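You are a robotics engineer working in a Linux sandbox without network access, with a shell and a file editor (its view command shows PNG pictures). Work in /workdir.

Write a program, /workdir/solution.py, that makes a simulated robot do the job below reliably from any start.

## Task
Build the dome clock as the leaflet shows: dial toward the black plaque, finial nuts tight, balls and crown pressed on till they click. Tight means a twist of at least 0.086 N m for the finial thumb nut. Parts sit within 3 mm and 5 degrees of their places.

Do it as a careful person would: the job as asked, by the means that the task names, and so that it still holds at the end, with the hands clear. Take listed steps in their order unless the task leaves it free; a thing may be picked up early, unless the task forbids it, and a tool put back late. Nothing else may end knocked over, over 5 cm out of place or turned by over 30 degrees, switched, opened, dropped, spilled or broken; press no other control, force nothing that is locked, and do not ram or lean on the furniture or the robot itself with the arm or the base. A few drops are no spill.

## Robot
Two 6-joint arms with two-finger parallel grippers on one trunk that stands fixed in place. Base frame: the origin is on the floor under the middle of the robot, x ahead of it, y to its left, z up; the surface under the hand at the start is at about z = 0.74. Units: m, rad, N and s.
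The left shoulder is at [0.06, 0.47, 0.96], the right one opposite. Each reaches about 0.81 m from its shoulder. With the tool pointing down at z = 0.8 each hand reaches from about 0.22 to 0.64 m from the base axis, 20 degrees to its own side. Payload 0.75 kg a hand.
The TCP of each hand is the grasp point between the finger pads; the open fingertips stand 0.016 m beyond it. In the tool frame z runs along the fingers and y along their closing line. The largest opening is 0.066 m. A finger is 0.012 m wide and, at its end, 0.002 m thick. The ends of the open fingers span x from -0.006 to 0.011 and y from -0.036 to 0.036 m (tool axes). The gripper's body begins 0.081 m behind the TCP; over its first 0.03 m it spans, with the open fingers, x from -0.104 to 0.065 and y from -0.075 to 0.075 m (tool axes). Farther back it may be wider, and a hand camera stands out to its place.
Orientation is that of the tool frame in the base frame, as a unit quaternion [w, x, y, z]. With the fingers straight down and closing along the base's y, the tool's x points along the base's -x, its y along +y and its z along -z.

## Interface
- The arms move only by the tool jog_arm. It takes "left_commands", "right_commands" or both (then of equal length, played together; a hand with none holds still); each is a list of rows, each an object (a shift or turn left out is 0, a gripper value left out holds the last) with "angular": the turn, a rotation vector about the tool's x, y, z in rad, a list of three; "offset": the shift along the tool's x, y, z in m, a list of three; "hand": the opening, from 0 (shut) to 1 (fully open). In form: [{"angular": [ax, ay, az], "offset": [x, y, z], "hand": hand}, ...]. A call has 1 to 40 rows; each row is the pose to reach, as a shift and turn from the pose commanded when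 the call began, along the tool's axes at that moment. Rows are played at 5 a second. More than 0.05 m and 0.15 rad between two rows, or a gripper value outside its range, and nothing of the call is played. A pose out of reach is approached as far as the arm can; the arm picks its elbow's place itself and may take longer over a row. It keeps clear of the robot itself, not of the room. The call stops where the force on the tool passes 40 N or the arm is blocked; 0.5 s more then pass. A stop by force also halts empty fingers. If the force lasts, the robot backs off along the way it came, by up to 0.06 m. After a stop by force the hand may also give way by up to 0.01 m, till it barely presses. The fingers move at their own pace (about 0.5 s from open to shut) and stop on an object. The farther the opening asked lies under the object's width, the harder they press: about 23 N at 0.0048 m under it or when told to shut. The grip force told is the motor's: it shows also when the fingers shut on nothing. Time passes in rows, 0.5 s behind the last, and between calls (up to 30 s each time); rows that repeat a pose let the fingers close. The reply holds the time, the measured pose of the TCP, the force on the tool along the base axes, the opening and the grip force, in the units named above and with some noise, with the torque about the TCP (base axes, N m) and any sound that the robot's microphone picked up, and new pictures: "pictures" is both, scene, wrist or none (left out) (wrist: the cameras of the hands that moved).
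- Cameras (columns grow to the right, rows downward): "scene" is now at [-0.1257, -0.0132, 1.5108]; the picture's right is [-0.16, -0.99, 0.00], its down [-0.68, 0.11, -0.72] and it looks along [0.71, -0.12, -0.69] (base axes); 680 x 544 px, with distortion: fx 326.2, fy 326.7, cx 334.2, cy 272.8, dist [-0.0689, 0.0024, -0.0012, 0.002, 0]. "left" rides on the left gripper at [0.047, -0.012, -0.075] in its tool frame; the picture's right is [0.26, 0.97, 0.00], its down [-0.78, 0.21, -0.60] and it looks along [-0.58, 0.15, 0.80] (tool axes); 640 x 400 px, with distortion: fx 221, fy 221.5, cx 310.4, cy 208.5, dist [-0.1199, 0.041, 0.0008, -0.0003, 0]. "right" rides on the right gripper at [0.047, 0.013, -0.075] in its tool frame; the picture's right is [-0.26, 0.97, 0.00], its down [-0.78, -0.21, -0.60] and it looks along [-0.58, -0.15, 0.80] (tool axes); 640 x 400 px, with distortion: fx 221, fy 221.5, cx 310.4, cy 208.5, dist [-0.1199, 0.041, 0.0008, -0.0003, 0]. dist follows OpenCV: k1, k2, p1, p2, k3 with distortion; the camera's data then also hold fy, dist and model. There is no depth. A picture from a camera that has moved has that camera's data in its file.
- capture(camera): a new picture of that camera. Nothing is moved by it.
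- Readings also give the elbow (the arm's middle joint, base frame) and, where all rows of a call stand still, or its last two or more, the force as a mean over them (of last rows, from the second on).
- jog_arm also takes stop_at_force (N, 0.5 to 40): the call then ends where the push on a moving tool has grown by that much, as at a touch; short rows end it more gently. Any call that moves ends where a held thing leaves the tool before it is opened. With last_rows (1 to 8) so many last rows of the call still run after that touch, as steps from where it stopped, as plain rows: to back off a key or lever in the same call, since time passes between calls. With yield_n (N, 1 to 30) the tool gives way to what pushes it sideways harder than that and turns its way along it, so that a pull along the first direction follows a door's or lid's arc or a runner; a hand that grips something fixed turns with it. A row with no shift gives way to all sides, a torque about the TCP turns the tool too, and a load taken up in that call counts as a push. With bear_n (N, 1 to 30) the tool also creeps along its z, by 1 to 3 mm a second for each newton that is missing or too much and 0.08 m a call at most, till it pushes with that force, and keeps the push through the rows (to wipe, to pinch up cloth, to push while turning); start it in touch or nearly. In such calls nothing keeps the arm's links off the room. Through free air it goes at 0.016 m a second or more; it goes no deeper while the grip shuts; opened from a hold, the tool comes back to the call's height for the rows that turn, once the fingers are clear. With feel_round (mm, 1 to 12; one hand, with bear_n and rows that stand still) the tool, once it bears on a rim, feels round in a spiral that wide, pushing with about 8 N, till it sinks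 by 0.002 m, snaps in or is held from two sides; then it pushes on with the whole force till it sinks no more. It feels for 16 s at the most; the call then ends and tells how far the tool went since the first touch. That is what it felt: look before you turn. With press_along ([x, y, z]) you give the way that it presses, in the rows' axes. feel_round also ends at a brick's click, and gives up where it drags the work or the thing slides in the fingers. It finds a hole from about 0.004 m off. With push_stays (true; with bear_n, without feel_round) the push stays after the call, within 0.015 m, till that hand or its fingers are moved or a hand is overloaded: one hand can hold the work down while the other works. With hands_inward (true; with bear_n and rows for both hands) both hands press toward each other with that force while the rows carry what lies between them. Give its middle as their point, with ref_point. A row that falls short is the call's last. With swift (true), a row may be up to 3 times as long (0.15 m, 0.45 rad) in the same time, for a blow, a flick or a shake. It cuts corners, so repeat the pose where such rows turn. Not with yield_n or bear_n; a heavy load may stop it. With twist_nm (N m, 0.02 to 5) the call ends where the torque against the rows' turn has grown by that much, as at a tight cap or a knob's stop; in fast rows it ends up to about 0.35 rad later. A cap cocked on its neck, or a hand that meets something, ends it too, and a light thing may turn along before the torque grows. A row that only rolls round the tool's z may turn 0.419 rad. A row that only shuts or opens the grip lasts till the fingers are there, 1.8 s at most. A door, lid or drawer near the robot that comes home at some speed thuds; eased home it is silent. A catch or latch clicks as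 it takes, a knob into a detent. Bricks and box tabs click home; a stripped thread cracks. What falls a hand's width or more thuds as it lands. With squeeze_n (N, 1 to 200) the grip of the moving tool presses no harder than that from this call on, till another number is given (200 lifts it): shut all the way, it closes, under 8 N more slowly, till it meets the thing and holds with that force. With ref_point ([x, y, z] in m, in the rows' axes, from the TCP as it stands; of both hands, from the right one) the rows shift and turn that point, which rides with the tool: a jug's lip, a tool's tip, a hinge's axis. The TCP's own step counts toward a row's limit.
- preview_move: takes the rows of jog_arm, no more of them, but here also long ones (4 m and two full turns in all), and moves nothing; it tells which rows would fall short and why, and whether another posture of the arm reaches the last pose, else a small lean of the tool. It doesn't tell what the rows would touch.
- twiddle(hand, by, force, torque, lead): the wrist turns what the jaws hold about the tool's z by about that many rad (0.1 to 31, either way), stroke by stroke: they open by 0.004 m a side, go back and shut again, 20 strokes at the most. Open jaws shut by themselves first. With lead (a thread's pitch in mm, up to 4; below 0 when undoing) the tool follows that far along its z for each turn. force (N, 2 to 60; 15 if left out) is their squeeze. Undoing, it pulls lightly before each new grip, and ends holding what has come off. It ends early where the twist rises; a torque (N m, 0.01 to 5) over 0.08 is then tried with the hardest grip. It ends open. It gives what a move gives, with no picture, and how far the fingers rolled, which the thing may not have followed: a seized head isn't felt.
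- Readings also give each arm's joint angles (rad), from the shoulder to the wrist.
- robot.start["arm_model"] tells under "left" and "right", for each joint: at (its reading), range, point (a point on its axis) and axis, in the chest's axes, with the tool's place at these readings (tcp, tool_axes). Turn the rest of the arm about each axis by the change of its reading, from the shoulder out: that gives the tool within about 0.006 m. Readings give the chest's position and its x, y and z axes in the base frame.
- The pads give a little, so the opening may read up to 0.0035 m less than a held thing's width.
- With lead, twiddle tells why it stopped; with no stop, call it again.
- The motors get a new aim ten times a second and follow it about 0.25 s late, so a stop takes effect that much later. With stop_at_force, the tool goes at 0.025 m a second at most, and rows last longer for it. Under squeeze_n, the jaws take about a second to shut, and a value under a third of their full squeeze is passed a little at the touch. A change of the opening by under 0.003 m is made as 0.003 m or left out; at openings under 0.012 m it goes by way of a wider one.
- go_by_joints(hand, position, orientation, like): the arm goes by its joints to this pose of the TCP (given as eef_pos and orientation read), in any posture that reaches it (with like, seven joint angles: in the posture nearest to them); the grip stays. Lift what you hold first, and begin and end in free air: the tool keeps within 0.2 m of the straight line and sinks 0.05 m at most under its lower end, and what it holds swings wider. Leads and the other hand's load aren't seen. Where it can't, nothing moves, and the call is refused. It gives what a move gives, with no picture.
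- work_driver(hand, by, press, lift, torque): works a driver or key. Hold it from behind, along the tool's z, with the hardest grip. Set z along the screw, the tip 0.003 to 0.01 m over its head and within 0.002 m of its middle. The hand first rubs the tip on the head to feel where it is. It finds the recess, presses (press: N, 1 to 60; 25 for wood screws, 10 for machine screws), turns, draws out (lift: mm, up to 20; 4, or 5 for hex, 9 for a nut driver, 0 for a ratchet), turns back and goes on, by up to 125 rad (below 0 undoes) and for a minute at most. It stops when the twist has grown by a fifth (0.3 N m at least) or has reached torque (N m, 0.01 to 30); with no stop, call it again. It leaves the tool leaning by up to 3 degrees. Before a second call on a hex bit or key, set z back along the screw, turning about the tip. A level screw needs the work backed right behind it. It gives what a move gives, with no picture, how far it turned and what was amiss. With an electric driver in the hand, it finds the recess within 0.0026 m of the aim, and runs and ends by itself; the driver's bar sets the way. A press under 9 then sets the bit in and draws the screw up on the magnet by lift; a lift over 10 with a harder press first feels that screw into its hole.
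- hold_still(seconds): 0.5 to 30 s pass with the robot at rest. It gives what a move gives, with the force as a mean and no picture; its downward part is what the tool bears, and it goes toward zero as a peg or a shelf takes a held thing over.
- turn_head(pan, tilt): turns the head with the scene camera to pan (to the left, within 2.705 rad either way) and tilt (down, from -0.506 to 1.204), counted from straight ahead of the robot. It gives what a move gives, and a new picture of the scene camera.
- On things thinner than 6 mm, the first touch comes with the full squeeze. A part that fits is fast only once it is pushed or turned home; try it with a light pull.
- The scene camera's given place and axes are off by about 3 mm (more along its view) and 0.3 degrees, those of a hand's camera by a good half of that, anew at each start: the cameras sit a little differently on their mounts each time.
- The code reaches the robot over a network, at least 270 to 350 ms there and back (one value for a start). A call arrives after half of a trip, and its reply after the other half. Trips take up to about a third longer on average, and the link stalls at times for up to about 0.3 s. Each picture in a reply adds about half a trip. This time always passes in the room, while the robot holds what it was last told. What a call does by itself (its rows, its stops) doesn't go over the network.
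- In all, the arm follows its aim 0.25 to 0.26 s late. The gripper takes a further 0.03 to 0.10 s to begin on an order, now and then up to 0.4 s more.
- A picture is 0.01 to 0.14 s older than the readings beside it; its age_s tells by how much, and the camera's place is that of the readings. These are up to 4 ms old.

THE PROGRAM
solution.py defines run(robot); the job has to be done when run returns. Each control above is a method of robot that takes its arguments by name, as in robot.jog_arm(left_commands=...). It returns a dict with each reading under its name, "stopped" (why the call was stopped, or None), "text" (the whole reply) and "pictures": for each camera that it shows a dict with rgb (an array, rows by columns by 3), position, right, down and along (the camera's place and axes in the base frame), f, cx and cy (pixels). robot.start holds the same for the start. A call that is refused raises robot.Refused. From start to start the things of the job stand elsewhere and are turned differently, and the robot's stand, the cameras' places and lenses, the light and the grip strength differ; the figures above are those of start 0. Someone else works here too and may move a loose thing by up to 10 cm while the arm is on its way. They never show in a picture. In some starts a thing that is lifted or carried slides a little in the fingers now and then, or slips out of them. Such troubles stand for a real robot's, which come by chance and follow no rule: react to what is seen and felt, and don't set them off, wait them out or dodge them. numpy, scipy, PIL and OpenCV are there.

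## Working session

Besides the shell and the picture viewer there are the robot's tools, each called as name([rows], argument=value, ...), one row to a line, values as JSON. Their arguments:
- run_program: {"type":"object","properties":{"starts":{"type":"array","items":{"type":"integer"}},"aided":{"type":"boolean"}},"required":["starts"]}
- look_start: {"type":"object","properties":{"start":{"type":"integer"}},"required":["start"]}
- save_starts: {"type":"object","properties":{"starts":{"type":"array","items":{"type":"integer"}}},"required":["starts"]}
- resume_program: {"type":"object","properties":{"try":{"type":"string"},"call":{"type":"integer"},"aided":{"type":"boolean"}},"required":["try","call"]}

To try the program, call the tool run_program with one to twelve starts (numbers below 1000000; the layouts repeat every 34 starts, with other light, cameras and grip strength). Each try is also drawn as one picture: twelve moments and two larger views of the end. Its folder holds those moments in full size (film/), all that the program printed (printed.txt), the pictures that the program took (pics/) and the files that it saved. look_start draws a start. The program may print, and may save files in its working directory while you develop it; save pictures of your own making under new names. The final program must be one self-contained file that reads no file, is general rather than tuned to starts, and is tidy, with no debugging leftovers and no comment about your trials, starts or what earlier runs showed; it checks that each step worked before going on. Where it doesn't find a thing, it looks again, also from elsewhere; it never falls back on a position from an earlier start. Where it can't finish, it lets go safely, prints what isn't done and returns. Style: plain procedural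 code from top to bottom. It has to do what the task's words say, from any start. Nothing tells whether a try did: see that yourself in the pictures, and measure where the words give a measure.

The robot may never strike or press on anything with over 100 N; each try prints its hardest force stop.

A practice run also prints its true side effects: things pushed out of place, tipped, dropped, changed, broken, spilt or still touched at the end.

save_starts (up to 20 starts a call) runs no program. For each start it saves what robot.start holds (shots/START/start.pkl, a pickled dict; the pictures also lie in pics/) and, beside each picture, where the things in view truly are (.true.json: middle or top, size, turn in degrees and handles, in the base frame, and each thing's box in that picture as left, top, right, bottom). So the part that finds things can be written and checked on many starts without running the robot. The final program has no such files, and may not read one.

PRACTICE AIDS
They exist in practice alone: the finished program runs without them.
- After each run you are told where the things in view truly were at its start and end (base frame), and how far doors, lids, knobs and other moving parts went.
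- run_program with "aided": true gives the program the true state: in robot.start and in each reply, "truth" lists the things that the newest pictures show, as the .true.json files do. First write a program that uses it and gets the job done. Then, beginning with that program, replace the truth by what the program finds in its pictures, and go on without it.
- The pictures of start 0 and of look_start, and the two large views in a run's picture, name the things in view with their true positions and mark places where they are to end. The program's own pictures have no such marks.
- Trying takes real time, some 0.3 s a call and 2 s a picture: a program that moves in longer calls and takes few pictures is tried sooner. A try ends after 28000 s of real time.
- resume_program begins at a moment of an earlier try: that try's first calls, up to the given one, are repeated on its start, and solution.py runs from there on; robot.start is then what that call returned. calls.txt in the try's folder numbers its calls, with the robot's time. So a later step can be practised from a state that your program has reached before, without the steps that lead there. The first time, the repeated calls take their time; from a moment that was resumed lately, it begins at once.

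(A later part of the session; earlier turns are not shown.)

```bash
cd /workdir; cat src/e_world.py src/f_motion.py
```

```text
# ---------------------------------------------------------------- what is where, and the calibration

# Things by name. Each is "loose" on the table, "built" onto a host, "watched" (built, and measured anew), or in a hand.
THINGS = {}
LOST = {}  # where the things that are missing were last
STAYS = []  # each time a thing rested somewhere: its pose, the guess before, and its sightings
DOUBT = {"errors": None}
VIEW_NOISE = np.diag([0.00025] * 3 + [0.001] * 3) ** 2


def kind_named(name):
    return name.split()[0]


def doubt_of(shift, turn=0.002, tilt=0.002, height=0.0003):
    return np.array([shift, shift, height, tilt, tilt, turn])


def put(name, pose, spread):
    """Notes that a thing has come to rest at about this pose."""
    stay = {"pose": pose, "guess": pose, "prior": np.diag(1 / np.square(spread)), "sightings": []}
    STAYS.append(stay)
    thing = THINGS.setdefault(name, {"name": name, "kind": kind_named(name)})
    thing.update(stay=stay, where="loose", features=KINDS[thing["kind"]]["features"])
    return thing


def lose(thing):
    """Notes that a thing is no longer where it was; what has left a hand is taken to lie below it."""
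    if thing["name"] in THINGS:
        pose = place_of(thing)
        LOST[thing["name"]] = pose if thing["where"] == "loose" else pose_of([*pose[:2, 3], TABLE])
        del THINGS[thing["name"]]


def put_disc(pose, shift):
    """Notes that the base has moved with all that is on it; only its round disc is fitted till its turn is found again."""
    for thing in THINGS.values():
        if thing["where"] == "watched":
            fasten(thing, "base", place_of(thing))
    put("base", pose, doubt_of(shift))["features"] = KINDS["base"]["features"][:1]


def turn_known():
    return len(THINGS["base"]["features"]) > 1


def place_of(thing):
    if thing["where"] in HANDS:
        return tool_now(thing["where"]) @ thing["in_hand"]
    if thing["where"] == "built":
        return place_of(THINGS[thing["host"]]) @ thing["mount"]
    return thing["stay"]["pose"]


def middle_of(thing):
    return carry(place_of(thing), outer_body(thing["kind"])["middle"])


def fasten(thing, host, pose):
    thing.update(where="built", host=host, mount=inverse(place_of(THINGS[host])) @ pose)


def built(kind):
    return [thing for thing in THINGS.values() if thing["kind"] == kind and thing["where"] in ("built", "watched")]


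def riders(name):
    return [thing for thing in THINGS.values() if thing["where"] == "built" and thing["host"] == name]


def watch(name, spread):
    """Starts to measure the base, or a part on it with what that carries, anew."""
    thing = put(name, place_of(THINGS[name]), spread)
    if name != "base":
        pieces = [carry(rider["mount"], piece) for rider in riders(name) for piece in outer_body(rider["kind"])["corners"]]
        body = body_of(*outer_body(thing["kind"])["corners"], *pieces)
        thing.update(where="watched", features=[(body, "any")] + thing["features"][1:])
    return thing


def error_slopes(view, point):
    """How a pose at this point, fixed to the view's camera, moves with each of the calibration's unknowns."""
    camera, eye = view["camera"], camera_pose(view)[:3, 3]

    def turns(axes, origins):
        return np.c_[np.cross(axes, point - origins), axes]

    def shifts(axes):
        return np.c_[axes, np.zeros((3, 3))]

    if camera == "scene":
        rows, first = [shifts(np.eye(3)), turns(np.eye(3), eye)], 2 * len(ARM_SPREAD)
    else:
        tool, origins, axes = links(camera, view["joints"] + ERRORS[camera][:6])
        rows = [turns(axes, origins), shifts(np.eye(3)), turns(np.eye(3)[:2], SHOULDER[camera]),
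                shifts(tool[:3, :3].T), turns(tool[:3, :3].T, eye)]
        first = HANDS.index(camera) * len(ARM_SPREAD)
    rows = np.vstack(rows)
    slopes = np.zeros((6, 2 * len(ARM_SPREAD) + 6))
    slopes[:, first:first + len(rows)] = rows.T
    return slopes


def add_sighting(thing, view, found):
    soften = np.linalg.inv(np.eye(6) + found["information"] @ VIEW_NOISE * (9 if view["camera"] == "scene" else 1))
    sighting = {key: view.get(key) for key in ("camera", "joints", "read")}
    sighting.update(relative=inverse(view["pose"]) @ found["pose"], information=soften @ found["information"],
                    pull=soften @ found["pull"])
    thing["stay"]["sightings"].append(sighting)


def stay_terms(stay):
    """The normal equations of a stay's sightings; the unknowns are a twist of its pose, then the calibration."""
    count = 6 + 2 * len(ARM_SPREAD) + 6
    normal, pull = np.zeros((count, count)), np.zeros(count)
    normal[:6, :6], pull[:6] = stay["prior"], stay["prior"] @ twist_between(stay["pose"], stay["guess"])
    for sighting in stay["sightings"]:
        seen = camera_pose(sighting) @ sighting["relative"]
        off = twist_between(seen, stay["pose"])
        slopes = np.c_[np.eye(6), -error_slopes(sighting, seen[:3, 3])]
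        strain = sighting["pull"] - sighting["information"] @ off
        weight = 1.0
        if sighting.get("tried"):
            weight = 1 / (1 + strain @ np.linalg.solve(sighting["information"] + np.diag([1e4] * 3 + [10] * 3), strain) / 30)
        sighting["tried"] = True
        normal += weight * slopes.T @ sighting["information"] @ slopes
        pull += weight * slopes.T @ strain
    return normal, pull


def calibrate(rounds=2):
    """Fits the arms' and cameras' errors and all resting poses to all sightings so far."""
    spread = np.concatenate(list(ERROR_SPREAD.values()))
    current = [thing["stay"] for thing in THINGS.values()]
    STAYS[:] = [stay for stay in STAYS if len(stay["sightings"]) > 1 or any(stay is other for other in current)]
    for _ in range(rounds):
        errors = np.concatenate(list(ERRORS.values()))
        normal, pull = np.diag(1 / spread ** 2), -errors / spread ** 2
        for stay in STAYS:
            own, own_pull = stay_terms(stay)
            stay["doubt"] = np.linalg.inv(own[:6, :6])
            stay["follows"], stay["step"] = -stay["doubt"] @ own[:6, 6:], stay["doubt"] @ own_pull[:6]
            normal += own[6:, 6:] + own[6:, :6] @ stay["follows"]
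            pull += own_pull[6:] - own[6:, :6] @ stay["step"]
        DOUBT["errors"] = np.linalg.inv(normal)
        step = DOUBT["errors"] @ pull
        for name, part in zip(ERRORS, np.split(errors + step, [len(ARM_SPREAD), 2 * len(ARM_SPREAD)])):
            ERRORS[name] = part
        for stay in STAYS:
            stay["pose"] = twisted(stay["pose"], stay["step"] + stay["follows"] @ step)


def doubt_in_view(thing, view):
    """The covariance of the thing's pose as this view's camera would see it."""
    stay = thing["stay"]
    if "doubt" not in stay:
        calibrate(1)
    slopes = stay["follows"] - error_slopes(view, stay["pose"][:3, 3])
    return stay["doubt"] + slopes @ DOUBT["errors"] @ slopes.T + 4 * VIEW_NOISE


def without_others(view, name=None, glass=False):
    """The view with the other brass things counted as covered; for a part on the base, only what the hands hold.

    With 'glass', the dome's glass and the leaflet cover what is behind them too.
    """
    others, watched = np.zeros_like(view["covered"]), name in THINGS and THINGS[name]["where"] == "watched"
    bodies = [(ROOM["stand"], np.eye(4))] if glass and ROOM["stand"] else []
    for thing in THINGS.values():
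        if thing["name"] != name and thing["kind"] not in FIXTURES and (thing["where"] in HANDS or not watched):
            pose = view["tool"] @ thing["in_hand"] if thing["where"] == view["camera"] else place_of(thing)
            bodies.append((KINDS[thing["kind"]]["solid"] if glass else outer_body(thing["kind"]), pose))
    for body, pose in bodies:
        middle = carry(inverse(view["pose"]) @ pose, body["middle"])
        if middle[2] > 0.3 * norm(middle):
            paint(view, body, pose, others)
    return dict(view, covered=view["covered"] | cv2.dilate(others, np.ones((5, 5), np.uint8)))


def pixel_doubt(view, point, covariance):
    """How many pixels a point with this covariance may be off."""
    slope = (pixels_of(view, point + 1e-4 * np.eye(3)) - pixels_of(view, point)) / 1e-4
    return float(np.sqrt(np.linalg.eigvalsh(slope.T @ covariance @ slope)[-1]))


def measure(thing, view):
    """Fits a resting thing in the view, by its silhouette first where its place is in doubt. None if it doesn't show well."""
    pose, (body, stuff) = thing["stay"]["pose"], thing["features"][0]
    middle = carry(inverse(view["pose"]) @ pose, body["middle"])
    if middle[2] < 0.45 * norm(middle):
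        return None
    covariance, view = doubt_in_view(thing, view), without_others(view, thing["name"])
    doubt = pixel_doubt(view, pose[:3, 3], covariance[:3, :3])
    if doubt > 1.5 and stuff != "any":
        score, moved = match(view, body, stuff, pose, 3 * np.sqrt(np.trace(covariance[:3, :3])))
        if score > 0.45:
            pose = moved
        elif np.trace(covariance[:3, :3]) > 0.003 ** 2:
            return None
    size = body["radius"] / norm(middle) * view["focal"][0]
    reaches = [reach for reach in (12, 8, 5, 3) if reach < max(3.5, min(size / 3.5, 3 * doubt + 3))]
    return good_fit(view, thing["features"], pose, covariance, 0.6 if stuff == "any" else 0.45, reaches + [2, 2])


def notice(view, names=None):
    """Adds a sighting for each resting thing that shows where it is expected, the large ones first."""
    seen = []
    locate(view)
    for thing in sorted(THINGS.values(), key=lambda thing: -outer_body(thing["kind"])["radius"]):
        if thing["where"] in ("loose", "watched") and (names is None or thing["name"] in names):
            found = measure(thing, view)
            if found:
                add_sighting(thing, view, found)
                seen.append(thing["name"])
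                if len(seen) == 1 and norm(twist_between(thing["stay"]["pose"], found["pose"])[:3]) > 0.002:
                    calibrate()
                    locate(view)
    calibrate()
    locate(view)
    return seen


def votes(views, points, stuff="brass"):
    """For each point, how many of the views show the stuff there, and how many show the point at all."""
    shown = seen = 0
    for view in views:
        pixels = pixels_of(view, points)
        sight = in_sight(view, pixels)
        shown, seen = shown + sample(view[stuff], pixels) * sight, seen + sight
    return shown, seen


def gone(thing, view):
    """True if the view has a clear, sharp sight of the thing's place, and hardly any of it is there."""
    body, stuff = thing["features"][0]
    points = carry(place_of(thing), np.vstack([(corners + corners.mean(0)) / 2 for corners in body["corners"]]))
    if norm(middle_of(thing) - view["pose"][:3, 3]) > (1.3 if view["camera"] == "scene" else 0.3):
        return False
    shown, seen = votes([without_others(view, thing["name"], glass=True)], points[None], stuff)
    return seen.mean() > 0.8 and shown.sum() < 0.15 * seen.sum()


# ---------------------------------------------------------------- moving the soft arms

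NOW = {"robot": None, "reply": None, "heard": ""}
WIDEST = 0.066
TOUCH = 3.5
WRIST_DRAG = 0.06  # about the twist that is read while the wrist rolls unhindered
STIFFNESS = np.array([100.0, 300.0, 280.0, 100.0, 90.0, 10.0])
# For each arm: the commanded pose, what is added to the joints' lead, where each joint stands in its friction
# band (-1 to 1), the point of the tool that is to be placed exactly, and the push that is read in free air.
ARMS = {hand: {"aim": None, "trim": np.zeros(6), "way": np.zeros(6), "point": np.zeros(3), "idle": 0.0} for hand in HANDS}


def order(control, **arguments):
    reply = NOW["reply"] = getattr(NOW["robot"], control)(**arguments)
    NOW["heard"] += str(reply.get("heard") or "")
    for thing in filter(None, map(held_by, HANDS)):
        if abs(width_now(thing["where"]) - thing["width"]) > 0.0045:
            ARMS[thing["where"]]["aim"] = read_pose(reply, thing["where"])
            lose(thing)
            raise RuntimeError("the %s slipped from the fingers" % thing["kind"])
    return reply


def clicked():
    return "snap" in NOW["heard"] or "click" in NOW["heard"]


def tool_now(hand):
    return true_pose(hand, read_joints(NOW["reply"], hand), read_pose(NOW["reply"], hand))


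def joints_now(hand):
    q = read_joints(NOW["reply"], hand)
    fine = true_joints(hand, tool_now(hand), q)
    return q if fine is None or np.abs(fine - q).max() > 0.02 else fine


def width_now(hand):
    return NOW["reply"][hand + "_gripper_width"]


def held_by(hand):
    return next((thing for thing in THINGS.values() if thing["where"] == hand), None)


def load_of(hand):
    thing = held_by(hand)
    return thing and (thing["kind"], thing["in_hand"])


def bands(hand, q):
    """The joints sag and stick: the middle and half width of the lead that the command has over them."""
    tool, origins, _ = links(hand, q)
    elbow, out = [norm((point - SHOULDER[hand])[:2]) for point in (origins[2], carry(tool, [0, 0, -0.1]))]
    middle = np.array([0, 0.0035 - 0.05 * out, 0.03 * (elbow - out), 0, 0, 0]) + ARMS[hand]["trim"]
    return middle, np.array([0.005, 0.002 + 0.5 * np.clip(-middle[1], 0, 0.05), 0.0065, 0.0015, 0.0015, 0.004])


def command_for(hand, q):
    middle, half = bands(hand, q)
    return q + middle + half * ARMS[hand]["way"]


def play(hand, aims, opening=None, **options):
    """Sends poses to command as rows, with more between them where they lie far apart."""
    arm, rows = ARMS[hand], []
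    for aim in aims:
        last = rows[-1] if rows else arm["aim"]
        twist = twist_between(last, aim)
        count = int(max(norm(twist[:3]) / 0.045, norm(twist[3:]) / 0.14)) + 1
        rows += [between(last, aim, k / count) for k in range(1, count + 1)]
    while rows:
        steps = [inverse(arm["aim"]) @ row for row in rows[:40]]
        count = next((k for k, step in enumerate(steps) if norm(vector_of(step[:3, :3])) > 2.5), len(steps))
        commands = [{"offset": step[:3, 3].tolist(), "angular": vector_of(step[:3, :3]).tolist()} for step in steps[:count]]
        if opening is not None:
            commands[0]["hand"] = float(np.clip(opening / WIDEST, 0, 1))
        more = options if count == len(rows) else dict(options, pictures="none")
        reply = order("jog_arm", **{hand + "_commands": commands, "pictures": "none", **more})
        arm["aim"], rows = rows[count - 1], rows[count:]
        if reply["stopped"] or "commanded pose is now" in reply["text"]:
            arm["aim"] = read_pose(reply, hand)
            return False
        if "robot's body" in reply["text"]:
            arm["aim"] = read_pose(reply, hand)
            ROOM["barred"].append((hand, tool_now(hand)))
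            raise RuntimeError("the robot's body is in the way of the %s arm" % hand)
    return True


def set_opening(hand, opening, **options):
    play(hand, [ARMS[hand]["aim"]] * 2, opening, **options)


def picture(hand):
    play(hand, [ARMS[hand]["aim"]], pictures="wrist")
    return view_of(NOW["reply"], hand)


def miss(hand, goal):
    """How far the tool's chosen point is from where the goal has it."""
    return carry(goal, ARMS[hand]["point"]) - carry(tool_now(hand), ARMS[hand]["point"])


def steadied(hand, goal):
    """The tool's pose and joints now, with a slight wobble of the wrist from the goal's orientation left out."""
    pose, q = tool_now(hand), joints_now(hand)
    if norm(twist_between(pose, goal)[3:]) < 0.012:
        calm = shifted(goal, -miss(hand, goal))
        calm_q = true_joints(hand, calm, q)
        if calm_q is not None:
            return calm, calm_q
    return pose, q


def slide(hand, goal, pace=0.02, learn=True, **options):
    """One straight move to the goal; what it falls short by is added to later moves."""
    arm, aims = ARMS[hand], []
    start, first = steadied(hand, goal)
    twist, q = twist_between(start, goal), first
    count = int(max(norm(twist[:3]) / pace, norm(twist[3:]) / (4 * pace))) + 1
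    for k in range(1, count + 1):
        before, q = q, true_joints(hand, between(start, goal, k / count), q)
        if q is None:
            raise RuntimeError("a straight move leaves the reach of the %s arm" % hand)
        rate = (q - before) * count
        arm["way"] = arm["way"] + (np.sign(rate) - arm["way"]) * np.interp(np.abs(rate), [0.0005, 0.0015, 0.008], [0, 0.7, 1])
        command = command_for(hand, q)
        aims.append(tool_at(hand, command))
    done = play(hand, aims + aims[-1:], **options)
    if done and learn:
        q = steadied(hand, goal)[1]
        middle, half = bands(hand, q)
        moved = (q - first) * np.sign(rate) > 0.0025
        arm["way"] = np.where(moved, np.sign(rate), np.clip((command - q - middle) / half, -1, 1))
        arm["trim"] = np.clip(arm["trim"] + 0.8 * np.clip(command - command_for(hand, q), -0.02, 0.02), -0.08, 0.08)
        arm["idle"] = NOW["reply"][hand + "_wrist_force"][2]
    return done


def push_now(hand):
    return NOW["reply"][hand + "_wrist_force"][2] - ARMS[hand]["idle"]


def nudge(hand, shift):
    """Lets the wrist, which sticks least, shift the tool's chosen point in all later moves."""
    tool, origins, axes = links(hand, joints_now(hand))
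    lever = carry(tool, ARMS[hand]["point"]) - origins[3]
    slopes = np.r_[np.cross(axes[3:], lever).T[:2], [0.1 * axes[3:] @ UP]]
    ARMS[hand]["trim"][3:] += np.linalg.solve(slopes.T @ slopes + 0.02 ** 2 * np.eye(3), slopes.T @ np.r_[shift[:2], 0])


def sink(hand, goal):
    """A step down on which no big joint turns back. False if the tool then bears on something."""
    q = true_joints(hand, goal, joints_now(hand))
    if q is None:
        raise RuntimeError("the %s arm can't go down there" % hand)
    ARMS[hand]["way"][1] = 1.0
    aim = tool_at(hand, command_for(hand, q))
    count = int(norm(aim[:3, 3] - ARMS[hand]["aim"][:3, 3]) / 0.006) + 1
    done = play(hand, [between(ARMS[hand]["aim"], aim, k / count) for k in range(1, count + 1)] + [aim])
    return done and push_now(hand) < TOUCH


def rest(hand, shift=(0, 0), down=0.3, **options):
    """Commands the big joints to stick where they are, and the wrist to shift the tool's chosen point."""
    arm = ARMS[hand]
    arm["trim"][3:], arm["way"] = 0, np.array([0, down, 0, 0, 0, 0])
    nudge(hand, shift)
    return play(hand, [tool_at(hand, command_for(hand, joints_now(hand)))] * 2, **options)


def roll(hand, angle, step=0.4, **options):
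    """Turns the tool about its own z. False if that was stopped."""
    count = int(abs(angle) / step) + 1
    rows = [{"angular": [0.0, 0.0, angle * k / count]} for k in range(1, count + 1)]
    reply = order("jog_arm", **{hand + "_commands": rows}, pictures="none", **options)
    ARMS[hand]["aim"] = read_pose(reply, hand) if reply["stopped"] else spun(ARMS[hand]["aim"], angle)
    return not reply["stopped"]


def press(hand, goal, force, **options):
    """Holds the tool's chosen point over the goal's, at the height it has, and pushes straight down with the force."""
    arm = ARMS[hand]
    q = true_joints(hand, shifted(goal, -miss(hand, goal)[2] * UP), joints_now(hand))
    if q is None:
        raise RuntimeError("the %s arm can't press there" % hand)
    tool, origins, axes = links(hand, q)
    arm["way"] = np.array([0, 1.0, 0, 0, 0, 0])
    torque = np.cross(axes, carry(tool, arm["point"]) - origins) @ (-force * UP)
    return play(hand, [tool_at(hand, command_for(hand, q) + torque / STIFFNESS)] * 3, **options)


def swing(hand, q):
    """Goes by the joints to these angles; where that is refused, along the same way in rows."""
    arm, here = ARMS[hand], joints_now(hand)
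    arm.update(trim=np.zeros(6), way=np.sign(q - here))
    aim = tool_at(hand, command_for(hand, q))
    x, y, z, w = Rotation.from_matrix(aim[:3, :3]).as_quat().tolist()
    try:
        reply = order("go_by_joints", hand=hand, position=aim[:3, 3].tolist(), orientation=[w, x, y, z],
                      like=np.insert(q, 2, 0.0).tolist())
    except NOW["robot"].Refused:
        stops = np.linspace(here, q, int(np.abs(q - here).max() / 0.09) + 2)[1:]
        return play(hand, [tool_at(hand, command_for(hand, stop)) for stop in stops] + [aim])
    arm["aim"] = read_pose(reply, hand) if reply["stopped"] else aim
    return not reply["stopped"]
```

```bash
cd /workdir; cat src/g_planning.py src/h_grips.py
```

```text
# ---------------------------------------------------------------- clearance, postures and ways

ROOM = {
    "table": None,  # spots on the table within reach
    "inside": None,  # how far inside the table's edges they lie
    "shown": None,  # the pixels of the head's picture that show the table
    "leaflet": np.zeros((0, 3)),  # points on and round the leaflet
    "stand": None,  # the leaflet as a body
    "reserved": np.zeros((0, 3)),  # points where nothing is to be set down
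    "coming": np.zeros((0, 3)),  # points that the clock is going to take up
    "barred": [],  # hands and tool poses at which the robot's own body was in the way
}
PARKED = np.array([0.1, -0.75, 2.0, 0.0, 1.75, 0.0])
FLIP = pose_of(rot=np.diag([-1.0, 1.0, -1.0]))


def own_body_points():
    a, z = np.meshgrid(np.arange(0, 6.28, 0.15), np.arange(0.83, 1.03, 0.02))
    radius = np.where(z < 0.92, 0.115, 0.075)
    column = np.c_[(radius * np.cos(a)).ravel(), (radius * np.sin(a)).ravel(), z.ravel()]
    x, y = np.meshgrid(np.arange(0.03, 0.171, 0.02), np.arange(-0.7, 0.7, 0.02))
    plate = np.c_[x.ravel(), y.ravel(), np.full(x.size, 0.855)]
    return np.vstack([plate, plate[x.ravel() > 0.16] - 0.03 * UP, plate[x.ravel() > 0.16] - 0.06 * UP]
                     + [column + SHOULDER[hand] * [1, 1, 0] for hand in HANDS])


OWN_BODY = own_body_points()


def obstacles(but=(), extra=()):
    """Points on everything that stands about, but for the named things; a row each for x, y and z."""
    clouds = [carry(place_of(thing), KINDS[thing["kind"]]["skin"]) for thing in THINGS.values()
              if thing["name"] not in but and thing["where"] not in HANDS]
    clouds += [carry(pose, KINDS[kind_named(name)]["skin"]) for name, pose in LOST.items() if name not in THINGS]
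    return np.vstack(clouds + [ROOM["leaflet"], ROOM["coming"], OWN_BODY] + list(extra)).T.copy()


def boxed(cloud, low, high):
    return cloud.compress(((cloud > low[:, None]) & (cloud < high[:, None])).all(0), axis=1)


def seen_from(pose, cloud):
    return pose[:3, :3].T @ (cloud - pose[:3, 3:])


def block_distance(block, cloud, limit):
    cloud = boxed(cloud, block["low"] - limit, block["high"] + limit)
    return float((block["planes"][:, :3] @ cloud + block["planes"][:, 3:]).max(0).min(initial=limit))


def height_of(block, pose):
    """How high the block's lowest corner is above the table."""
    return (block["corners"] @ pose[2, :3]).min() + pose[2, 3] - TABLE


def clearance(hand, q, opening, cloud, load=None, limit=0.02):
    """The least room (m) that fingers, hand, forearm and a load (kind, pose in the hand) have at these joint angles.

    The table counts as an obstacle for all but the fingertips and the load, which only must not enter it.
    """
    tool, origins, _ = links(hand, q + ERRORS[hand][:6])
    tool, rooms = shoulder_error(hand) @ tool, [limit]
    corners = carry(tool, HAND_BOX)
    local = seen_from(tool, boxed(cloud, corners.min(0) - limit, corners.max(0) + limit))
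    for block in PALM:
        rooms += [block_distance(block, local, limit + 0.002) - 0.002, height_of(block, tool) - 0.001]
    for side in (-1, 1):
        finger = pose_of([0, side * opening / 2, 0])
        for block in FINGER_BLOCKS[side]:
            low = height_of(block, tool @ finger) - 0.0008
            rooms += [block_distance(block, local - finger[:3, 3:], limit), limit if low > 0 else low]
    if load:
        hull, pose = KINDS[load[0]]["hull"], tool @ load[1]
        corners = carry(pose, hull["corners"])
        local = seen_from(pose, boxed(cloud, corners.min(0) - limit, corners.max(0) + limit))
        rooms += [block_distance(hull, local, limit), height_of(hull, pose) + 0.005]
    elbow, wrist = origins[2], origins[3]
    tall = boxed(cloud, np.minimum(elbow, wrist) - 0.08, np.maximum(elbow, wrist) + 0.08).T - elbow
    share = np.clip(tall @ (wrist - elbow) / FOREARM ** 2, 0, 1)
    return min(*rooms, np.linalg.norm(tall - share[:, None] * (wrist - elbow), axis=1).min(initial=1.0) - 0.05)


def strain(q):
    """How awkward a posture is: near a stop, stretched out, or with a straight wrist (1 is a lot)."""
    if q is None or (q < JOINT_LOW + 0.1).any() or (q > JOINT_HIGH - 0.1).any() or q[2] < 0.5 or abs(q[3]) > 2.0:
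        return np.inf
    return (max(0.0, 0.95 - q[2]) / 0.45) ** 2 + (max(0.0, 0.45 - abs(q[4])) / 0.25) ** 2 + 0.15 * q[3] ** 2 + 0.01 * q[5] ** 2


def joints_along(hand, poses, near=None):
    """Joint angles for the poses in turn, in one posture, or None where that can't be."""
    path = []
    for pose in poses:
        q = true_joints(hand, pose, path[-1] if path else near)
        if strain(q) == np.inf or (path and np.abs(q - path[-1]).max() > 0.9):
            return None
        path.append(q)
    return path


def way_room(hand, stops, opening, cloud, load, enough):
    """The least room along a way by the joints; close to its ends less is asked for."""
    least = np.inf
    ends = [true_tool(hand, stops[k])[:3, 3] for k in (0, -1)]
    for a, b in zip(stops, stops[1:]):
        count = int(np.abs((b - a) * [1, 1, 1, 0.4, 0.5, 0.3]).max() / 0.035) + 2
        for q in np.linspace(a, b, count)[1:]:
            away = min(norm(true_tool(hand, q)[:3, 3] - end) for end in ends)
            wanted = min(0.03, 0.002 + 0.3 * away)
            least = min(least, clearance(hand, q, opening, cloud, load, 0.031) - wanted)
            if least < enough:
                return least
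    return least


def ways_between(hand, here, goal):
    """Ways by the joints: the direct one, ways that keep the tool's lean over higher stops, and ways that lean the arm back."""
    yield [here, goal]
    ends = true_tool(hand, here), true_tool(hand, goal)
    for lift in (0.0, 0.05, 0.12):
        for share in (0.0, 0.2, 0.4):
            tops = [between(*ends, part) for part in (share, 1 - share)]
            tops = [shifted(top, (max(end[2, 3] for end in ends) + lift - top[2, 3]) * UP) for top in tops]
            stops = [true_joints(hand, top, near) for top, near in zip(tops, (here, goal))]
            if all(strain(q) < np.inf and np.abs(q - near).max() < 1.5 for q, near in zip(stops, (here, goal))):
                yield [here] + stops + [goal]
    for lean in (0.15, 0.3, 0.5, 0.8):
        for tuck in (0, -0.6, 0.6):
            up = lean * np.array([0, -1.0, tuck, 0, -min(tuck, 0), 0])
            for stops in ([(here + goal) / 2 + up], [here + up, goal + up]):
                yield [here] + [np.clip(q, JOINT_LOW + [0.05, 0.05, 0.4, 0.05, 0.05, 0.05], JOINT_HIGH - 0.05) for q in stops] + [goal]


def best_way(hand, goal):
    cloud, best = obstacles(), (-np.inf, None)
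    for stops in ways_between(hand, joints_now(hand), goal):
        room = way_room(hand, stops, width_now(hand), cloud, load_of(hand), best[0])
        best = max(best, (room, stops), key=lambda way: way[0])
        if room >= 0:
            break
    if best[0] < -0.015:
        raise RuntimeError("the %s arm has no clear way" % hand)
    return best[1]


def parked(hand):
    return np.abs(joints_now(hand) - PARKED).max() < 0.15


def travel(hand, goal):
    """Takes the arm to these joint angles by a way that keeps clear of things; the other arm gets out of the way."""
    other = HANDS[1 - HANDS.index(hand)]
    if goal is not PARKED and not parked(other):
        travel(other, PARKED)
    for _ in range(3):
        for q in best_way(hand, goal)[1:]:
            if np.abs(q - joints_now(hand)).max() > 0.02 and not swing(hand, q):
                raise RuntimeError("the %s arm was stopped on its way" % hand)
            if np.abs(q - joints_now(hand)).max() > 0.4:
                break
        else:
            return
    raise RuntimeError("the %s arm doesn't take the posture asked for" % hand)


# ---------------------------------------------------------------- choosing a grip

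SPOKES = 24
LIFT = 0.08
LEANS = np.array([-40, -30, -15, 0, 15, 30, 40, 50, 60])
# Where a thing is taken: the height of the pads on it, how far beyond the TCP that lies, its width there (mm),
# how far the tool may lean (degrees), and on which of the SPOKES headings in the thing's own frame.
GRIPS = {
    "base": (35, 10, 17.4, 60, range(SPOKES)),
    "pendulum": (55, 6, 10.7, 50, range(SPOKES)),
    "ball": (8.8, 10, 19.6, 50, range(SPOKES)),
    "pillar": (60, 6, 15.5, 50, range(SPOKES)),
    "platform": (1.5, 9, 27.4, 30, (0, 12)),
    "nut": (9.5, 10.5, 15, 50, range(SPOKES)),
    "movement": (44, 6, 47.5, 50, (6, 18)),
    "crown": (20, 10.2, 16, 50, range(SPOKES)),
    "dome": (214, 7, 23.5, 60, range(SPOKES)),
}
LENGTH = {"nut": 28.0, "crown": 34.0}


def upright(pose):
    return tilt_of(pose) < 0.2


def heading_of(pose):
    """Where a thing's axis points if it lies or leans, else where its own x points."""
    return yaw_of(pose) if upright(pose) else float(np.arctan2(pose[1, 2], pose[0, 2]))


def tool_rot(heading, lean):
    """With a lean above 0 the tool points along the heading, the camera beneath it."""
    return rot_z(heading) @ rot_y(-lean) @ FLIP[:3, :3]


def grips_on(kind, pose):
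    """The grips that could take the thing where it is; the fingers close level, across its axis or at need along it.

    The base is taken by its socket, or by the socket and a rod together.
    """
    height, depth, width, steepest, spokes = GRIPS[kind]
    across = (SPOKES // 4, 3 * SPOKES // 4)
    ways = [(spoke, (0, 0, height), width, 0.0) for spoke in (spokes if upright(pose) or kind == "ball" else (0, SPOKES // 2))]
    if kind in LENGTH and not upright(pose):
        ways += [(spoke, (0, 0, LENGTH[kind] / 2), LENGTH[kind], 2.0) for spoke in across]
    if kind == "base":
        ways += [(spoke, (side * (ROD + 2 - width / 2) / 2, 0, height), ROD + 2 + width / 2, 0.0)
                 for spoke in across for side in (-1, 1)]
    grips = []
    for lean in LEANS[np.abs(LEANS) <= steepest] * DEG:
        for spoke, pinch, width, cost in ways:
            rot = tool_rot(heading_of(pose) + spoke * 2 * np.pi / SPOKES, lean)
            pad = MM * np.array([4.7 + 1.5 * np.sin(lean), 0, depth + 2 * abs(np.sin(lean))])
            if kind == "nut" and upright(pose) and lean == 0:
                pad[0] = 1 * MM  # near the axis that the wrist rolls about
            tool = pose_of(carry(pose, MM * np.array(pinch)) - rot @ pad, rot)
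            grips.append({"grip": inverse(pose) @ tool, "pad": pad, "width": width * MM, "cost": cost,
                          "opening": min(WIDEST, (width + 13) * MM)})
    return grips


def all_round(pose, count=SPOKES):
    """The pose turned about the vertical through its origin, in so many steps."""
    return [twisted(pose, np.r_[0, 0, 0, 0, 0, k * 2 * np.pi / count]) for k in range(count)]


def station(hand, tool, rise):
    """A place of the tool that is reached from so far straight above, with the cost of its postures."""
    path = joints_along(hand, (shifted(tool, share * rise * UP) for share in (0, 0.15, 0.4, 0.7, 1)))
    cost = np.inf
    if path and not any(hand == other and gap(tool, barred) < 0.03 and norm(twist_between(tool, barred)[3:]) < 0.4
                        for other, barred in ROOM["barred"]):
        cost = 0.5 * strain(path[0]) + 0.3 * strain(path[-1]) + 0.5 * tilt_of(tool @ FLIP) ** 2
        cost += 0.4 * max(0.0, 1.6 - path[0][2])  # a stretched arm is unsteady
    return {"hand": hand, "tool": tool, "rise": rise, "path": path, "cost": cost, "crowding": None}


def crowding(place, opening, cloud, own=None):
    """What it costs that things stand near the hand on its way down to a station."""
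    if place["crowding"] is None:
        room = 1.0
        for q in place["path"]:
            room = min(room, clearance(place["hand"], q, opening, cloud, limit=0.012))
            if room < 0.001 or (own is not None and clearance(place["hand"], q, opening, own, limit=0.002) < 0.001):
                room = 0.0
                break
        place["room"] = room
        place["crowding"] = np.inf if room < 0.001 else 3 * (1 - room / 0.012) ** 3
    return place["crowding"]


def plan_carry(thing, here, goals, drop, steepest=None):
    """The best way to take a thing from 'here' (None: it is in a hand already) and set it at one of the goals, or None.

    It is let down from 'drop' above the goal, the tool leaning by 'steepest' at most.
    """
    kind = thing["kind"]
    lowest = -np.cos(((GRIPS[kind][3] if steepest is None else steepest) + 4) * DEG)
    options, goals = [], np.array(goals)
    held = here is None and dict(thing["hold"], grip=inverse(thing["in_hand"]))
    for hand in [thing["where"]] if held else HANDS:
        sets = {}
        for grip in [held] if held else grips_on(kind, here):
            ends = [end for end in goals @ grip["grip"] if end[2, 2] < lowest]
            take = {"cost": 0.0, "crowding": 0.0} if held or not ends else station(hand, here @ grip["grip"], LIFT)
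            for end in ends if take["cost"] < np.inf else ():
                key = np.floor(end[:3] * [100, 100, 100, 2000] + 0.37).tobytes()
                if key not in sets:
                    sets[key] = station(hand, end, drop)
                options.append((grip["cost"] + take["cost"] + 1.5 * sets[key]["cost"], take, sets[key], grip))
    cloud, own, best = obstacles([thing["name"]]), carry(place_of(thing) if held else here, KINDS[kind]["skin"]).T, {"cost": np.inf}
    for cost, take, put_down, grip in sorted(options, key=lambda option: option[0]):
        if cost >= best["cost"]:
            break
        cost += crowding(take, grip["opening"], cloud, own)
        if cost < best["cost"]:
            cost += crowding(put_down, grip["opening"] - 0.004, cloud)
        if cost < best["cost"]:
            best = dict(grip, cost=cost, hand=put_down["hand"], take=take, set=put_down,
                        goal=put_down["tool"] @ inverse(grip["grip"]))
    return best if best["cost"] < np.inf else None


def resting(kind, spot, tilt=0.0, heading=0.0):
    """The pose of a thing that rests on the table with its axis so tilted, its middle over the spot."""
    rot, solid = rot_z(heading) @ rot_y(tilt), KINDS[kind]["solid"]
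    middle = rot @ solid["middle"]
    return pose_of([spot[0] - middle[0], spot[1] - middle[1], TABLE - (np.vstack(solid["corners"]) @ rot[2]).min()], rot)


def free_spots(thing):
    """Places on the table with room for the thing and a hand, the handiest first."""
    cloud, spots = obstacles([thing["name"]], [ROOM["reserved"]]).T, ROOM["table"]
    footprint = np.linalg.norm(KINDS[thing["kind"]]["hull"]["corners"][:, :2], axis=1).max()
    room = KDTree(cloud[:, :2]).query(spots, distance_upper_bound=0.2)[0] - max(footprint, 0.017)
    tall = KDTree(cloud[cloud[:, 2] > TABLE + 0.05, :2]).query(spots, distance_upper_bound=0.2)[0]
    reach = np.min([np.linalg.norm(spots - SHOULDER[hand][:2], axis=1) for hand in HANDS], axis=0)
    cost = (np.maximum(0.06 - room, 0) / 0.04) ** 2 + (np.maximum(0.14 - tall, 0) / 0.08) ** 2 + ((reach - 0.43) / 0.15) ** 2
    cost += np.linalg.norm(spots - place_of(thing)[:2, 3], axis=1) + 2 * np.abs(spots[:, 1])
    cost[(room < 0.018) | (ROOM["inside"] < footprint + 0.02)] = np.inf
    chosen = []
    while len(chosen) < 24 and cost.min() < np.inf:
        chosen.append(spots[cost.argmin()])
        cost[np.linalg.norm(spots - chosen[-1], axis=1) < 0.065] = np.inf
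    return chosen


def starting_pose(thing):
    return None if thing["where"] in HANDS else place_of(thing)


def plan_stop(thing, onward):
    """The best carry to a place on the table from where 'onward' has a plan, or else to one where it can be stood up."""
    kind, here, lay = thing["kind"], starting_pose(thing), thing["stay"]["pose"]
    spots, tilt = free_spots(thing), min(tilt_of(lay), 75 * DEG) if kind == "ball" else tilt_of(lay)

    def stand_up(pose):
        return plan_carry(thing, pose, all_round(resting(kind, pose[:2, 3])), LIFT)

    ways = [(0.0, onward)] if upright(lay) else [(tilt, onward), (0.0, onward), (tilt, stand_up)]
    for tilt, then in ways[:1] if kind == "crown" else ways:
        best = {"total": np.inf}
        for number, spot in enumerate(spots):
            rests = [resting(kind, spot, tilt, k * 2 * np.pi / SPOKES) for k in range(SPOKES)]
            if best["total"] < 3 + 0.5 * number or not plan_carry(thing, here, rests, LIFT):
                continue
            for group in [rests] if tilt == 0 and not KINDS[kind]["turns"] else [[rest] for rest in rests[::2]]:
                later = then(group[0])
                first = later and later["cost"] < best["total"] and plan_carry(thing, here, group, LIFT)
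                if first and first["cost"] + later["cost"] + 0.1 * number < best["total"]:
                    best = dict(first, total=first["cost"] + later["cost"] + 0.1 * number)
        if best["total"] < np.inf:
            return best
    return None
```

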